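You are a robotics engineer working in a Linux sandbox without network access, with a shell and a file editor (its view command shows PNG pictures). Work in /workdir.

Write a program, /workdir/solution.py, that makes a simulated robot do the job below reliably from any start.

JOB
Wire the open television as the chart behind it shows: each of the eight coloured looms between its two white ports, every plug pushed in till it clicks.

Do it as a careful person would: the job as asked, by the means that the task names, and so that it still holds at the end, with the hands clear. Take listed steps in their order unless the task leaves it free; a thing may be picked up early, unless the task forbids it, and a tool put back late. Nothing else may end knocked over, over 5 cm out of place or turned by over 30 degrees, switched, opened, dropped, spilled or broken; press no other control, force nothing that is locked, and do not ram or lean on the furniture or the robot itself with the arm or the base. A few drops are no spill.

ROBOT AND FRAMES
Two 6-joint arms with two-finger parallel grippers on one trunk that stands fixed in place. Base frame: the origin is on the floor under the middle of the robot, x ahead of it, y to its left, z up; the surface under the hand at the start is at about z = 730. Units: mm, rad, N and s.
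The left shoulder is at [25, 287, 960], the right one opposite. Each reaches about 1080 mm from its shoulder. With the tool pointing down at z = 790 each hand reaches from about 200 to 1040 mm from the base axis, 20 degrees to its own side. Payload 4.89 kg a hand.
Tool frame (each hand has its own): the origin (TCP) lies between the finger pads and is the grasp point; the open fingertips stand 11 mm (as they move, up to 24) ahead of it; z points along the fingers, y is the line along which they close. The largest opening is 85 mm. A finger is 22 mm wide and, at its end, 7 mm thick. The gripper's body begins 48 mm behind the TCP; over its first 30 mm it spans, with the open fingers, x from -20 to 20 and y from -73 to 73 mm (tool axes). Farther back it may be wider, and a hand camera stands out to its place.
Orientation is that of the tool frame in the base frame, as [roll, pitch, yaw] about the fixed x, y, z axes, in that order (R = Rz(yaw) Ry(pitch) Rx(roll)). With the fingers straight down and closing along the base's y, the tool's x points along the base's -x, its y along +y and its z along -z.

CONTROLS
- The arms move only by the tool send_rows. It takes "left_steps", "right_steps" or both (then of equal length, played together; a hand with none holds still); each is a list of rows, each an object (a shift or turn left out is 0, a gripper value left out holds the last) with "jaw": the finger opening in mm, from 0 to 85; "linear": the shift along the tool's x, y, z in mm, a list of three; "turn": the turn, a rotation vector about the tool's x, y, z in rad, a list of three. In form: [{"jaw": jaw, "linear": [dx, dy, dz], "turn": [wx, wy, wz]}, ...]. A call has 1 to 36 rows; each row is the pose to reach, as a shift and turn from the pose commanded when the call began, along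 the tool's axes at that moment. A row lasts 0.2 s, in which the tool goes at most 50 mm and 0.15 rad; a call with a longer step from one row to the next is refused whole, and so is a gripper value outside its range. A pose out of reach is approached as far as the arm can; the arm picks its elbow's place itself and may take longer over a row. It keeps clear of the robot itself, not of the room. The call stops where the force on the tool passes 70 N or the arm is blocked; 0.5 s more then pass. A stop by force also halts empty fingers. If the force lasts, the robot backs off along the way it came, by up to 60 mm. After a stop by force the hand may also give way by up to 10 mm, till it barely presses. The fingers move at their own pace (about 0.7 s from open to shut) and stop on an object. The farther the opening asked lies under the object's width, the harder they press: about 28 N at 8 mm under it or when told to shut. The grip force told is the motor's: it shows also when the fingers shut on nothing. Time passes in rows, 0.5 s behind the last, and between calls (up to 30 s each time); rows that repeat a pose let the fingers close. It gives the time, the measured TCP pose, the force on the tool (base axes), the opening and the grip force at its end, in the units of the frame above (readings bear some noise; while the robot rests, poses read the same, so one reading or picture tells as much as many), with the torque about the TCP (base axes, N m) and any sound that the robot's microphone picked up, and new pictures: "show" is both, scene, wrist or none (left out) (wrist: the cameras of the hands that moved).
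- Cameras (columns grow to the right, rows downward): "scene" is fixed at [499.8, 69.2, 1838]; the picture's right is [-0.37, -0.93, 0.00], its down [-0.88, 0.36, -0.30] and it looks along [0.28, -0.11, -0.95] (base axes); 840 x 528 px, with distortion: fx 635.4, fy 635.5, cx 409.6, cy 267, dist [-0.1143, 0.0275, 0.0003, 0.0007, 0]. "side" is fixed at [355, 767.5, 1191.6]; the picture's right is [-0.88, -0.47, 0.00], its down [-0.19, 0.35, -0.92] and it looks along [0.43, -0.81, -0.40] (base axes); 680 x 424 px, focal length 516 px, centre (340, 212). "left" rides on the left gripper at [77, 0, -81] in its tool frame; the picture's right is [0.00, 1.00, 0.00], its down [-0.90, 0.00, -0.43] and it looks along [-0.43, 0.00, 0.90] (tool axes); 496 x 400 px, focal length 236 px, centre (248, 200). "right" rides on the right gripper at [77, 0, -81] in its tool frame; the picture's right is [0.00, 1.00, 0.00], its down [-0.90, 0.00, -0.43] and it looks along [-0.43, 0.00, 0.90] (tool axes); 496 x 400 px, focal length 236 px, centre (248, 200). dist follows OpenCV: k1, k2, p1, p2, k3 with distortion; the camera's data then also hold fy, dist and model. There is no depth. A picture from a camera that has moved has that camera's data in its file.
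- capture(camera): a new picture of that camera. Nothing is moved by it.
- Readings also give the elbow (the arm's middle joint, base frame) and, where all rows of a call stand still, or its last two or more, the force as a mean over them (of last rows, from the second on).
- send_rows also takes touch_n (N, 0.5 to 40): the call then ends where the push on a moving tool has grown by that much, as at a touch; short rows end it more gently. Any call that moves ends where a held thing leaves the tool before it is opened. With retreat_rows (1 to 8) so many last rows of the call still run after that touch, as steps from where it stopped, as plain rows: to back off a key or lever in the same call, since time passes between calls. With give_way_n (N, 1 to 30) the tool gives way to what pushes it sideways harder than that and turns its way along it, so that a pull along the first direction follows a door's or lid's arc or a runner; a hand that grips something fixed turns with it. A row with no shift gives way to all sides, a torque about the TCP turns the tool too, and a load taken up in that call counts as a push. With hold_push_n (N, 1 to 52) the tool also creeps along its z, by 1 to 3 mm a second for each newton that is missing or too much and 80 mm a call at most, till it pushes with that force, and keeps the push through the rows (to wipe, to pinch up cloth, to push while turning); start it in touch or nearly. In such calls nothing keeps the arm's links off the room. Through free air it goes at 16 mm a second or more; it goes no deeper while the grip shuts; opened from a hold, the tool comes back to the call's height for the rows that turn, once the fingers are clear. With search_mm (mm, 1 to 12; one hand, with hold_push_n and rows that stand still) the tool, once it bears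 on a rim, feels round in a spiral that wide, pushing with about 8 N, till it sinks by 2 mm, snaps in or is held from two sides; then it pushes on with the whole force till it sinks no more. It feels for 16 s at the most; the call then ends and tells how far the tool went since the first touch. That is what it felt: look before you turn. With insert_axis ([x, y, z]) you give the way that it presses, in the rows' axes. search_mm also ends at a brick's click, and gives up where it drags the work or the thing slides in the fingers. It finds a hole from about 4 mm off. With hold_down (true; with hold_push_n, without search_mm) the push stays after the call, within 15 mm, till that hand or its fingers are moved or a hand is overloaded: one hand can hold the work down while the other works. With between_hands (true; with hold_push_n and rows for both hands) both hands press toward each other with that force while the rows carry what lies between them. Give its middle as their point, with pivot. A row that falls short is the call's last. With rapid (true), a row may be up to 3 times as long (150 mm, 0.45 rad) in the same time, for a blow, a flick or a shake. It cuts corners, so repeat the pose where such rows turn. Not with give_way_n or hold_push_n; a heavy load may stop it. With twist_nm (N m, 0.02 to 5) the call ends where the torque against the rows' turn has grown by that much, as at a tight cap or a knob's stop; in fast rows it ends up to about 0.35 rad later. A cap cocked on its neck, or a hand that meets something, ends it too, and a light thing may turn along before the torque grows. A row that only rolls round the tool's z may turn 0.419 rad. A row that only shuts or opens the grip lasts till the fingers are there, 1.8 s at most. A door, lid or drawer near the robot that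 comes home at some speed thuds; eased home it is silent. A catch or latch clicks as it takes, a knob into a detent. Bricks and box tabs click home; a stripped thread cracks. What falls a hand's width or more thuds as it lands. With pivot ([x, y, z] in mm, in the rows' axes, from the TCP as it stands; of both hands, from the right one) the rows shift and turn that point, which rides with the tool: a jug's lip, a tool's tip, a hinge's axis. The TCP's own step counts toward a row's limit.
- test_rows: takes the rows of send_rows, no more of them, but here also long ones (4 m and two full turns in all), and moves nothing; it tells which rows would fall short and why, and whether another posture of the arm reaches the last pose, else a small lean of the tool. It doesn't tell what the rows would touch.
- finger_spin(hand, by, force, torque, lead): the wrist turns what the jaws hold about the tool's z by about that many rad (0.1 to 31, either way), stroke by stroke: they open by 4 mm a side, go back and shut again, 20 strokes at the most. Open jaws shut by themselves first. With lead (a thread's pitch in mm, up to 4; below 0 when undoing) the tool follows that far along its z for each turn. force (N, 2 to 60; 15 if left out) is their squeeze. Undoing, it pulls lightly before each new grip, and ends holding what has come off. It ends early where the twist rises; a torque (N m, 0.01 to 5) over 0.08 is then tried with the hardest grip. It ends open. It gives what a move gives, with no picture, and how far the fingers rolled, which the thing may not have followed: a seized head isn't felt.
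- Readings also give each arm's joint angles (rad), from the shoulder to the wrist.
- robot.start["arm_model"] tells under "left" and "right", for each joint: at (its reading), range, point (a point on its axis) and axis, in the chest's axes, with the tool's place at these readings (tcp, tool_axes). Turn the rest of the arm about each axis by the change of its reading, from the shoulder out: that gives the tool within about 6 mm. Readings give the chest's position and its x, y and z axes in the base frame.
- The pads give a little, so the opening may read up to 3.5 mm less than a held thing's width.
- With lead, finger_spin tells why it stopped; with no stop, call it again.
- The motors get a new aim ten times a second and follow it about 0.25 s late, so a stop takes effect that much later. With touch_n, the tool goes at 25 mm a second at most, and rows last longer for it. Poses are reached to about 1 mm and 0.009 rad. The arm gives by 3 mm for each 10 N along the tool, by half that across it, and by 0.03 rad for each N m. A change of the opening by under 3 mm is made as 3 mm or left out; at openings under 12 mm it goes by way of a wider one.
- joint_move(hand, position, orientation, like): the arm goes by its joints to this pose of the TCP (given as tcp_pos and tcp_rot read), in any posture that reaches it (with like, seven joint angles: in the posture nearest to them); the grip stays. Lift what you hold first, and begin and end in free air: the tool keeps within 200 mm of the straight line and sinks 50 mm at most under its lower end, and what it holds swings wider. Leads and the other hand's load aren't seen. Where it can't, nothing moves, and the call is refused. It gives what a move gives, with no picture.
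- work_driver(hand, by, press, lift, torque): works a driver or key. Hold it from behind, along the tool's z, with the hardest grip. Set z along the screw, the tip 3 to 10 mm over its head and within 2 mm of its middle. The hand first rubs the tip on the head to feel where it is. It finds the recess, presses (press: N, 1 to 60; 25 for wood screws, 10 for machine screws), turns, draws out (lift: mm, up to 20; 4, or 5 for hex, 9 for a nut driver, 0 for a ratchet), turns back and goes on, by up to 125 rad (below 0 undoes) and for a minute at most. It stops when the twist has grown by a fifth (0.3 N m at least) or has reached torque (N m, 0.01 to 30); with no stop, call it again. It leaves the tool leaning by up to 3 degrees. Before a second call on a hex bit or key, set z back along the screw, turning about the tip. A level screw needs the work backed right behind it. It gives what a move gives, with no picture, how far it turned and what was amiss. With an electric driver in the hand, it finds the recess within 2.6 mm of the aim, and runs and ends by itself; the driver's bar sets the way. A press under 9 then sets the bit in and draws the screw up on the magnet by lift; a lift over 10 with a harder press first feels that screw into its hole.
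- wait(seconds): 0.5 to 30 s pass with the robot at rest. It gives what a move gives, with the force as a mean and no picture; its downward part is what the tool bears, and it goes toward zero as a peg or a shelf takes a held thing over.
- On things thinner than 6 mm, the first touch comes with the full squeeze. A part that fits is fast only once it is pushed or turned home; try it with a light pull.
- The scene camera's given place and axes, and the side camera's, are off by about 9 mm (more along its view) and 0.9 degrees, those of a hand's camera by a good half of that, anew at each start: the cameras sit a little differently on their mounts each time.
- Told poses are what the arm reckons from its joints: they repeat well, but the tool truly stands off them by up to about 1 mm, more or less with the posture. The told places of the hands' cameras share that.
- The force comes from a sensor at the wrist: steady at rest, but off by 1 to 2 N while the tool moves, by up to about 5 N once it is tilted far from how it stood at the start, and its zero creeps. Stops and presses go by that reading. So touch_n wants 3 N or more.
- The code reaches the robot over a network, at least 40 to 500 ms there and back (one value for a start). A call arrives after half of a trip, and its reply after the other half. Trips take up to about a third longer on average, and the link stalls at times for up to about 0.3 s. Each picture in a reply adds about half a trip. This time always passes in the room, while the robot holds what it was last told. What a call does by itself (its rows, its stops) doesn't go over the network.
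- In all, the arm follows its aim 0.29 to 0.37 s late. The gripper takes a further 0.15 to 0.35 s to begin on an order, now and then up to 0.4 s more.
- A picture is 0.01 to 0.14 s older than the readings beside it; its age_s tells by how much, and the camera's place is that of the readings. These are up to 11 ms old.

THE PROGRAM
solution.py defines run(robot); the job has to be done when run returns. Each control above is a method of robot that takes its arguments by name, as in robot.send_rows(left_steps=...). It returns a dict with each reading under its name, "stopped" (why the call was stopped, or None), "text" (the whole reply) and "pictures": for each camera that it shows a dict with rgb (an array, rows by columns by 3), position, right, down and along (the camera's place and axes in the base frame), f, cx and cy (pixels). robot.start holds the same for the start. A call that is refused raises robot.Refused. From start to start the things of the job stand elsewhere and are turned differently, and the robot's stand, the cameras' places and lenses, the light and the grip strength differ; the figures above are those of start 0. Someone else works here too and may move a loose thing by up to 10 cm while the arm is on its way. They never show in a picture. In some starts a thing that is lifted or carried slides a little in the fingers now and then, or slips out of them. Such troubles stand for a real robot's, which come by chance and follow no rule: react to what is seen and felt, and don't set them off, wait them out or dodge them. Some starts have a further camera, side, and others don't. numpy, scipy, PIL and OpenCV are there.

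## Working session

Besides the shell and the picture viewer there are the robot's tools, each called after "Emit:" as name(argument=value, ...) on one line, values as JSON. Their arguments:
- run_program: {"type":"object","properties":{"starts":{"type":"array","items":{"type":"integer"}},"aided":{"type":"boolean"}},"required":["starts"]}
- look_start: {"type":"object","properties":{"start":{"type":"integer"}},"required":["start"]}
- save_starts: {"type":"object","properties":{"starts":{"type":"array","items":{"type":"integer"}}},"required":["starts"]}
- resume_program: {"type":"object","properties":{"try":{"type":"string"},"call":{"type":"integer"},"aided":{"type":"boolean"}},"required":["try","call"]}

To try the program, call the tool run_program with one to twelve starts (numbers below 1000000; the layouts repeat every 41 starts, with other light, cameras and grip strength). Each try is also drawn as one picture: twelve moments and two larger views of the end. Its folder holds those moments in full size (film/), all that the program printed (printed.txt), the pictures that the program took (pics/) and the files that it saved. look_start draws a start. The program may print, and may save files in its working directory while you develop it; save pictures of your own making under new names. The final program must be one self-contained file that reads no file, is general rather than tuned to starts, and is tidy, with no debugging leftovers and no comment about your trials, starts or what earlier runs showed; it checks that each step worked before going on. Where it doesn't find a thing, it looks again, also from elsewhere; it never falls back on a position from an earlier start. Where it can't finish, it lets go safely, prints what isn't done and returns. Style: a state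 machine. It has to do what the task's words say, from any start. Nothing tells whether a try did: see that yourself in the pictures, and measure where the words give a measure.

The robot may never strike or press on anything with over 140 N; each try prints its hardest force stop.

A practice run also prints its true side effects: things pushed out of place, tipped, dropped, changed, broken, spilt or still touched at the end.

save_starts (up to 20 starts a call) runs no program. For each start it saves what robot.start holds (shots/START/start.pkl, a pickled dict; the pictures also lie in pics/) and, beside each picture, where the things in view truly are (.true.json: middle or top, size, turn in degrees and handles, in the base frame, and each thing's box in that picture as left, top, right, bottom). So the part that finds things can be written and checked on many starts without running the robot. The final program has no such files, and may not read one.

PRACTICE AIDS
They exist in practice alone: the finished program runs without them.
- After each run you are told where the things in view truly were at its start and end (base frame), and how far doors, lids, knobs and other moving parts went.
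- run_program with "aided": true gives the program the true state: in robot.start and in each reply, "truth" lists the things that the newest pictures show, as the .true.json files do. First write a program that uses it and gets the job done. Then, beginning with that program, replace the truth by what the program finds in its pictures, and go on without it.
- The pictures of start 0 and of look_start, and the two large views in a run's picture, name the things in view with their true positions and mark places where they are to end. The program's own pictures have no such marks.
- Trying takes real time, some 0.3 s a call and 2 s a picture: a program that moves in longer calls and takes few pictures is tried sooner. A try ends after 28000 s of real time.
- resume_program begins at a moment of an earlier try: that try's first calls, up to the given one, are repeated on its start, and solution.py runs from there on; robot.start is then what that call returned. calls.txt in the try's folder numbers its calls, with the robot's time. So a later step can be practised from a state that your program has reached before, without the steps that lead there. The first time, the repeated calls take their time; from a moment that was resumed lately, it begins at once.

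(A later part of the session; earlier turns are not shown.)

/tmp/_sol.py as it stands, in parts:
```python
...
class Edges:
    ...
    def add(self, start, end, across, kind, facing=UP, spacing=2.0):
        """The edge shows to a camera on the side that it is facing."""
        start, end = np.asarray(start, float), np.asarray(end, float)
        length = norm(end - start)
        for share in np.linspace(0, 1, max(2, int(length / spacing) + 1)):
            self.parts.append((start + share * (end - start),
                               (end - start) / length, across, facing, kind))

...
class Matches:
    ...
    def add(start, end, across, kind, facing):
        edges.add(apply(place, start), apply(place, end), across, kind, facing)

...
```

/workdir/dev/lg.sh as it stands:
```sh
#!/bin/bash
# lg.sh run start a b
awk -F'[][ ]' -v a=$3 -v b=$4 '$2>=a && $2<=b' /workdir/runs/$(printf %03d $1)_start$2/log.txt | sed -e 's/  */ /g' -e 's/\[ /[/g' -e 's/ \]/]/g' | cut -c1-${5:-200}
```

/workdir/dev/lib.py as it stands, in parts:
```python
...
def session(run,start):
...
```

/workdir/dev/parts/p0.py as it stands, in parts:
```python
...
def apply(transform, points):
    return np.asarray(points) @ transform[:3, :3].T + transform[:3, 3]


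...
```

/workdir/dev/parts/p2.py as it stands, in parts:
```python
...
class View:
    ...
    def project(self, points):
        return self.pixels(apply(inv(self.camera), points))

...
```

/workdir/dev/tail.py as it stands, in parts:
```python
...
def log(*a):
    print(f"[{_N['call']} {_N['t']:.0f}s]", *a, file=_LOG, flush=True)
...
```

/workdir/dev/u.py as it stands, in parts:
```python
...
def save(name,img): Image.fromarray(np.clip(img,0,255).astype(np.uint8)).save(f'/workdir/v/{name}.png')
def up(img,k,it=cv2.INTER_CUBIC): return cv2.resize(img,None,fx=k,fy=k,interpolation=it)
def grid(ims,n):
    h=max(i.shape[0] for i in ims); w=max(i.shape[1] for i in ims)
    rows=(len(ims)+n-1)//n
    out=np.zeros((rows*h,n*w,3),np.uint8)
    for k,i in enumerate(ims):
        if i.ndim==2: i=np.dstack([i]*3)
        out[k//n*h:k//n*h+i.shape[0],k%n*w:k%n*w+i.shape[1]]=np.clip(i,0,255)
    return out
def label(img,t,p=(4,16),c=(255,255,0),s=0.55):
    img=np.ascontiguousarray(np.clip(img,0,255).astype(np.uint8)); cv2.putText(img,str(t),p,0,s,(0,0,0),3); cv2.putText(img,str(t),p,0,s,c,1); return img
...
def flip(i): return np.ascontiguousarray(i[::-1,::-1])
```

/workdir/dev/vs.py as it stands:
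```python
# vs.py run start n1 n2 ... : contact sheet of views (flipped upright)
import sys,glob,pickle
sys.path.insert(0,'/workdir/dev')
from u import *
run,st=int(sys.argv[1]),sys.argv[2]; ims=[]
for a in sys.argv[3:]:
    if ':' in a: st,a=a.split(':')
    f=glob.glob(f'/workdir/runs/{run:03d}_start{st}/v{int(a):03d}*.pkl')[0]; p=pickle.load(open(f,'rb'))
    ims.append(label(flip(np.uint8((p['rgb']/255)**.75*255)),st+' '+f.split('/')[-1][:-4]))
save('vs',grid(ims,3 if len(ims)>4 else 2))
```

View /workdir/v/vs.png

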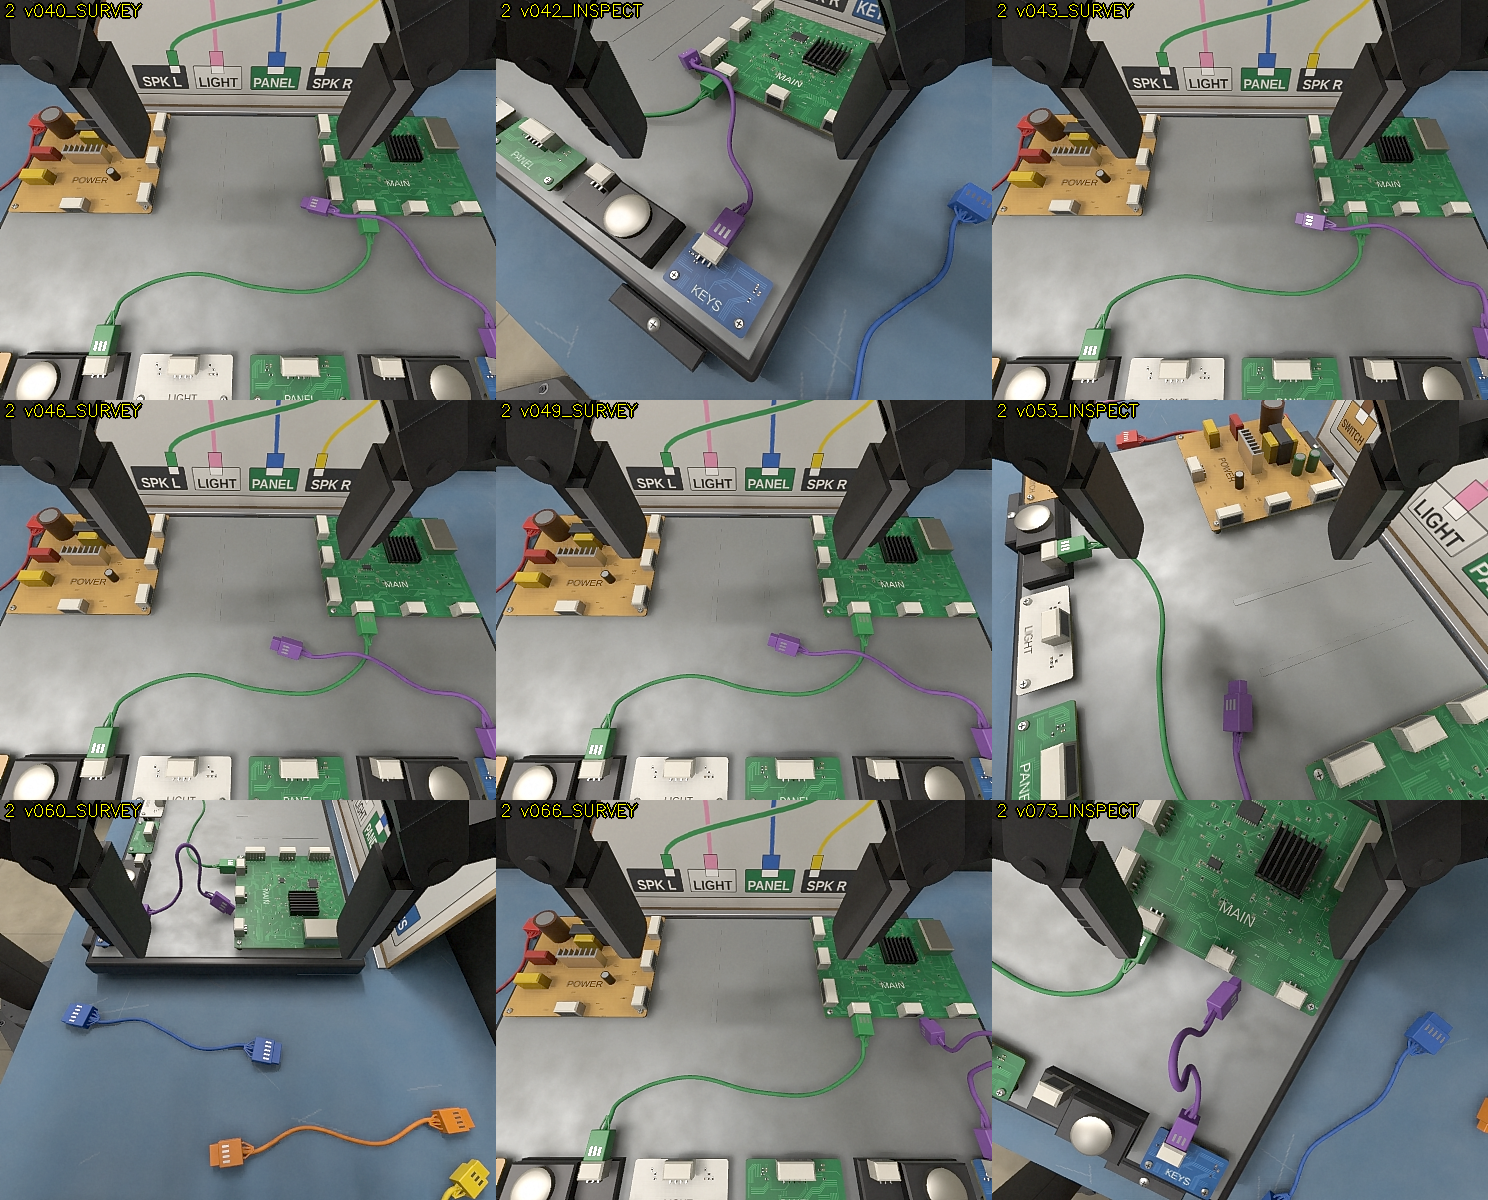

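```bash
cd /workdir/dev; cat > t18.py <<'E'
from lib import *
ims=[]
for st,n,lm,port in ((0,106,'pink',1),(0,107,'pink',1),(3,101,'pink',1),(3,102,'pink',1),(1,104,'red',1),(1,105,'red',1),(1,38,'purple',1),(1,39,'purple',1)):
    H,view=session(11,st); v=view(n)
    c=v.project(apply(v.tool,(0,0,18))).astype(int)
    im=np.uint8((v.rgb/255)**.8*255)[c[1]-45:c[1]+45,c[0]-45:c[0]+45]
    ims.append(label(flip(up(im,4)),f'{st} {n}'))
save('vs',grid(ims,4))
E
python t18.py; ./lg.sh 11 3 418 432 | grep 'held\|measured\|plan'
```

```text
[418 763s] plan pink l plug [-44.5 -112.6 765.][-108.6 0. 0.] tool[-109. -0. 0.] jaw30 gc0.8 -> POWER lay-109 c0.8
[422 769s] measured ('[-44.9 -111.4 767.8][-103.7 13.8 -10.3]', np.float64(1.84), 'TRUE d[-0.2 0. 0.2] yaw260.0 tilt75')
[422 769s] plan pink l plug [-44.9 -111.4 767.8][-103.7 13.8 0.] tool[-104. -4. -0.] jaw30 gc1.4 -> POWER lay-104 c1.4
[427 776s] held 0.5 [-0.4 -0.31 -0.23 0.05 -0.46 -0.] 0.38 TRUE d[-0.2 0.6 -0.7] yaw257.0 tilt83
[427 776s] held 3 [-1.88 -0.37 0.27 -0.57 -4.54 0.43] 0.55 TRUE d[-0.4 -0.7 -1.5] yaw257.0 tilt83
[430 786s] held 0.5 [-0.1 -0.06 -0.18 -0.48 -1.04 0.4] 0.58 TRUE d[-0. 1.6 -1.1] yaw88.0 tilt92
[430 786s] held 3 [4.14 0.16 -4.19 -0.54 -3.73 -0.3] 0.73 TRUE d[0.2 -2.7 2.9] yaw88.0 tilt92
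```

View /workdir/v/vs.png

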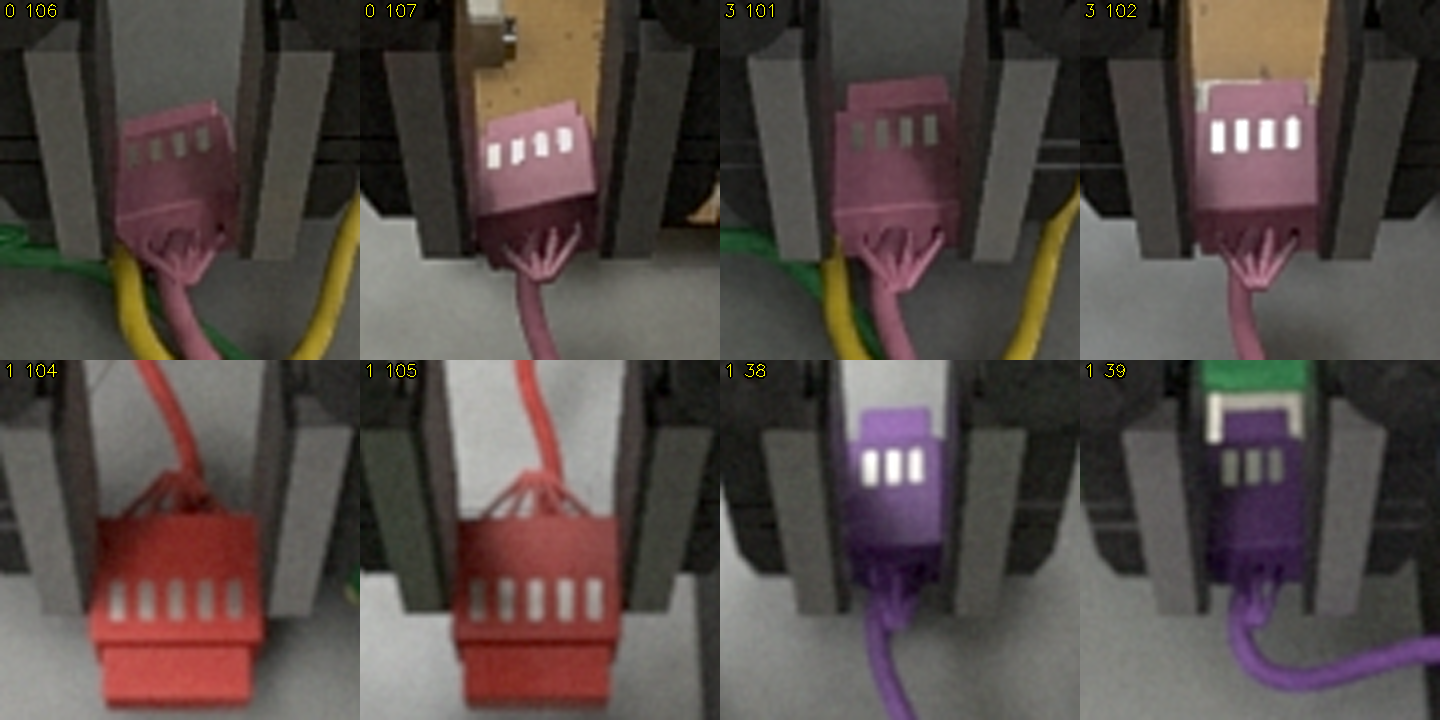

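```bash
cd /workdir; cat > dev/lays.py <<'E'
import re,sys,glob
rows=[]
for run in sys.argv[1:]:
  for d in sorted(glob.glob(f'/workdir/runs/{int(run):03d}_*')):
    L=[re.sub(r'\s+',' ',l.strip()).replace('[ ','[').replace(' ]',']') for l in open(d+'/log.txt')]
    first={};plan=None;st='';done=set()
    for l in L:
        m=re.match(r'\[(\d+) (\d+)s\] (.*)',l)
        if not m: continue
        c,t,b=m.groups()
        if re.match(r'[A-Z_]+ \d',b):
            if st=='INSERT' and b.startswith('RELEASE') and plan.split()[1] not in first: first[plan.split()[1]]=plan
            st=b.split()[0]; continue
        if b.startswith('plan'):
            plan=b; n=b.split()[1]
            if n in first and n not in done and (st=='INSPECT'):
                done.add(n); f=first[n]
                rows.append((n,re.search(r'-> (.*?) c',f).group(1),f.split()[2],d.split('start')[1],c,re.search(r'(plug|cord) .*?\]\[.*?\]',b).group(0),meas if 'plug' in b else '',re.search(r'gc\S+',b).group(0)))
        if b.startswith('measured'): meas='roll'+(re.search(r'\]\[\S+ \S+ (\S+)\]',b).group(1) if 'None' not in b else '?')
for r in sorted(rows): print(*r)
E
python dev/lays.py 11
```

```text
blue MAIN lay-69 r 0 557 plug [-26.4 107.6 765.][117.8 1.6 0.] roll0.7 gc0.1
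blue MAIN lay-69 r 1 752 plug [-31.2 107.1 765.3][117.3 4.2 0.] roll1. gc0.5
blue MAIN lay-69 r 2 727 plug [-29.4 106.3 765.3][118.7 1.7 0.] roll-0.1 gc0.0
blue MAIN lay-69 r 3 577 plug [-30.3 106.2 765.8][119.1 1.6 0.] roll0.2 gc0.0
brown SWITCH lay116 l 0 182 cord [-17.3 130. 762.][-72.3 0. 0.]  gc0.7
brown SWITCH lay116 l 1 259 cord [-17. 128.5 762.][-72.2 0. 0.]  gc0.7
brown SWITCH lay116 l 2 310 cord [-16.9 128.5 762.][-70.4 0. 0.]  gc0.7
brown SWITCH lay116 l 3 184 cord [-16.5 128.5 762.][-70.3 0. 0.]  gc0.7
green MAIN lay-79 r 1 74 plug [-65.9 113.6 765.3][81. 1.4 0.] roll-0.7 gc0.6
green MAIN lay-79 r 3 75 plug [-66.2 112. 765.3][80.9 -0.3 -0.] roll0.8 gc0.6
green SPK L lay94 l 0 72 plug [-37.2 -119. 765.4][-106.1 -0.4 0.] roll2.1 gc0.6
green SPK L lay94 l 2 72 plug [-34.8 -119.5 765.7][-105.7 0.5 0.] roll4.6 gc0.6
orange MAIN lay-54 r 0 391 plug [-22. 89. 765.6][133.9 0.9 0.] roll-0.4 gc1.0
orange MAIN lay-54 r 1 542 plug [-19.3 90.7 764.9][132.9 -0.2 0.] roll-1.3 gc1.9
orange MAIN lay-54 r 2 612 plug [-20.7 89.7 764.8][134.1 0. 0.] roll-0.4 gc1.5
orange MAIN lay-54 r 3 368 plug [-18.9 90.5 764.5][133.4 -0.1 0.] roll0.6 gc2.0
pink LIGHT lay87 l 0 446 plug [-41.2 -110.5 768.6][-104.8 14.2 0.] roll-6.7 gc0.8
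pink LIGHT lay87 l 3 422 plug [-44.9 -111.4 767.8][-103.7 13.8 0.] roll-10.3 gc1.4
pink POWER lay69 l 1 638 cord [-11.4 -66.5 762.][-101.8 0. 0.]  gc0.7
pink POWER lay69 l 2 668 plug [-38.9 -99.1 772.][-132.7 1. 0.] roll3.2 gc1.7
purple KEYS lay-116 r 0 126 plug [-7.8 -47.2 766.7][77.5 12.9 0.] roll4.8 gc0.1
purple KEYS lay-116 r 1 130 plug [-10.1 -46.1 766.8][77.6 13. 0.] roll-5.9 gc0.0
purple KEYS lay-116 r 2 155 cord [-38.3 -143.2 762.][46.6 0. 0.]  gc1.4
purple KEYS lay-116 r 3 130 plug [-8.4 -47. 766.1][78.3 13.7 -0.] roll7.2 gc0.0
red POWER lay40 l 0 333 plug [-5.9 -52.4 765.2][-154.6 0.1 0.] roll0.1 gc0.2
red POWER lay40 l 1 424 plug [-4. -56.1 765.2][-151.7 0. 0.] roll-0.2 gc0.8
red POWER lay40 l 2 554 plug [-3.3 -54.8 765.1][-153.1 0.6 -0.] roll0.3 gc0.6
red POWER lay40 l 3 310 plug [-4.4 -54.2 764.3][-153.5 0.5 0.] roll0. gc0.5
yellow MAIN lay-93 r 1 329 plug [-38.3 -25.7 766.9][66. 3. 0.] roll3.7 gc0.8
yellow MAIN lay-93 r 2 455 plug [-41.6 -32.4 766.4][56.5 4.1 -0.] roll-5.3 gc0.8
yellow SPK R lay-159 r 0 251 plug [68.7 -40.4 765.8][22.7 -0.9 0.] roll0.1 gc0.0
yellow SPK R lay-159 r 3 254 plug [67.8 -39.1 764.7][22.1 -0.8 0.] roll-0. gc0.0
```

```bash
cd /workdir; dev/lg.sh 11 0 170 182 | grep 'view\|plugs\|plan' | cut -c1-330;  python dev/vs.py 11 0 45 48 49 1:143
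```

```text
[174 307s] view 45 l [-1. 0. 890.]
[176 311s] view 46 l [22. 410. 881.]
[178 314s] view 47 l [20. 291. 880.]
[178 314s] plugs orange[-157. -374.]1.7 orange[8. -463.]1.6 yellow[33. -368.]1.7 yellow[195. -411.]1.6 blue[218. -340.]1.3 blue[53. -255.]0.7 red[-141. 308.]1.8 red[41. 261.]1.7 pink[60. 411.]1.7 pink
[178 314s] plan brown l cord [-17. 130. 762.][-72.5 0. 0.] tool[-72. -0. 0.] jaw13 gc0.7 -> [-52. 131.] lay-72 c6.3
[180 317s] view 48 l [5. 57. 828.]
[182 320s] view 49 l [-24. 146. 817.]
[182 320s] plan brown l cord [-17.3 130. 762.][-72.3 0. 0.] tool[-72. -0. 0.] jaw13 gc0.7 -> [-52. 131.] lay-72 c6.2
```

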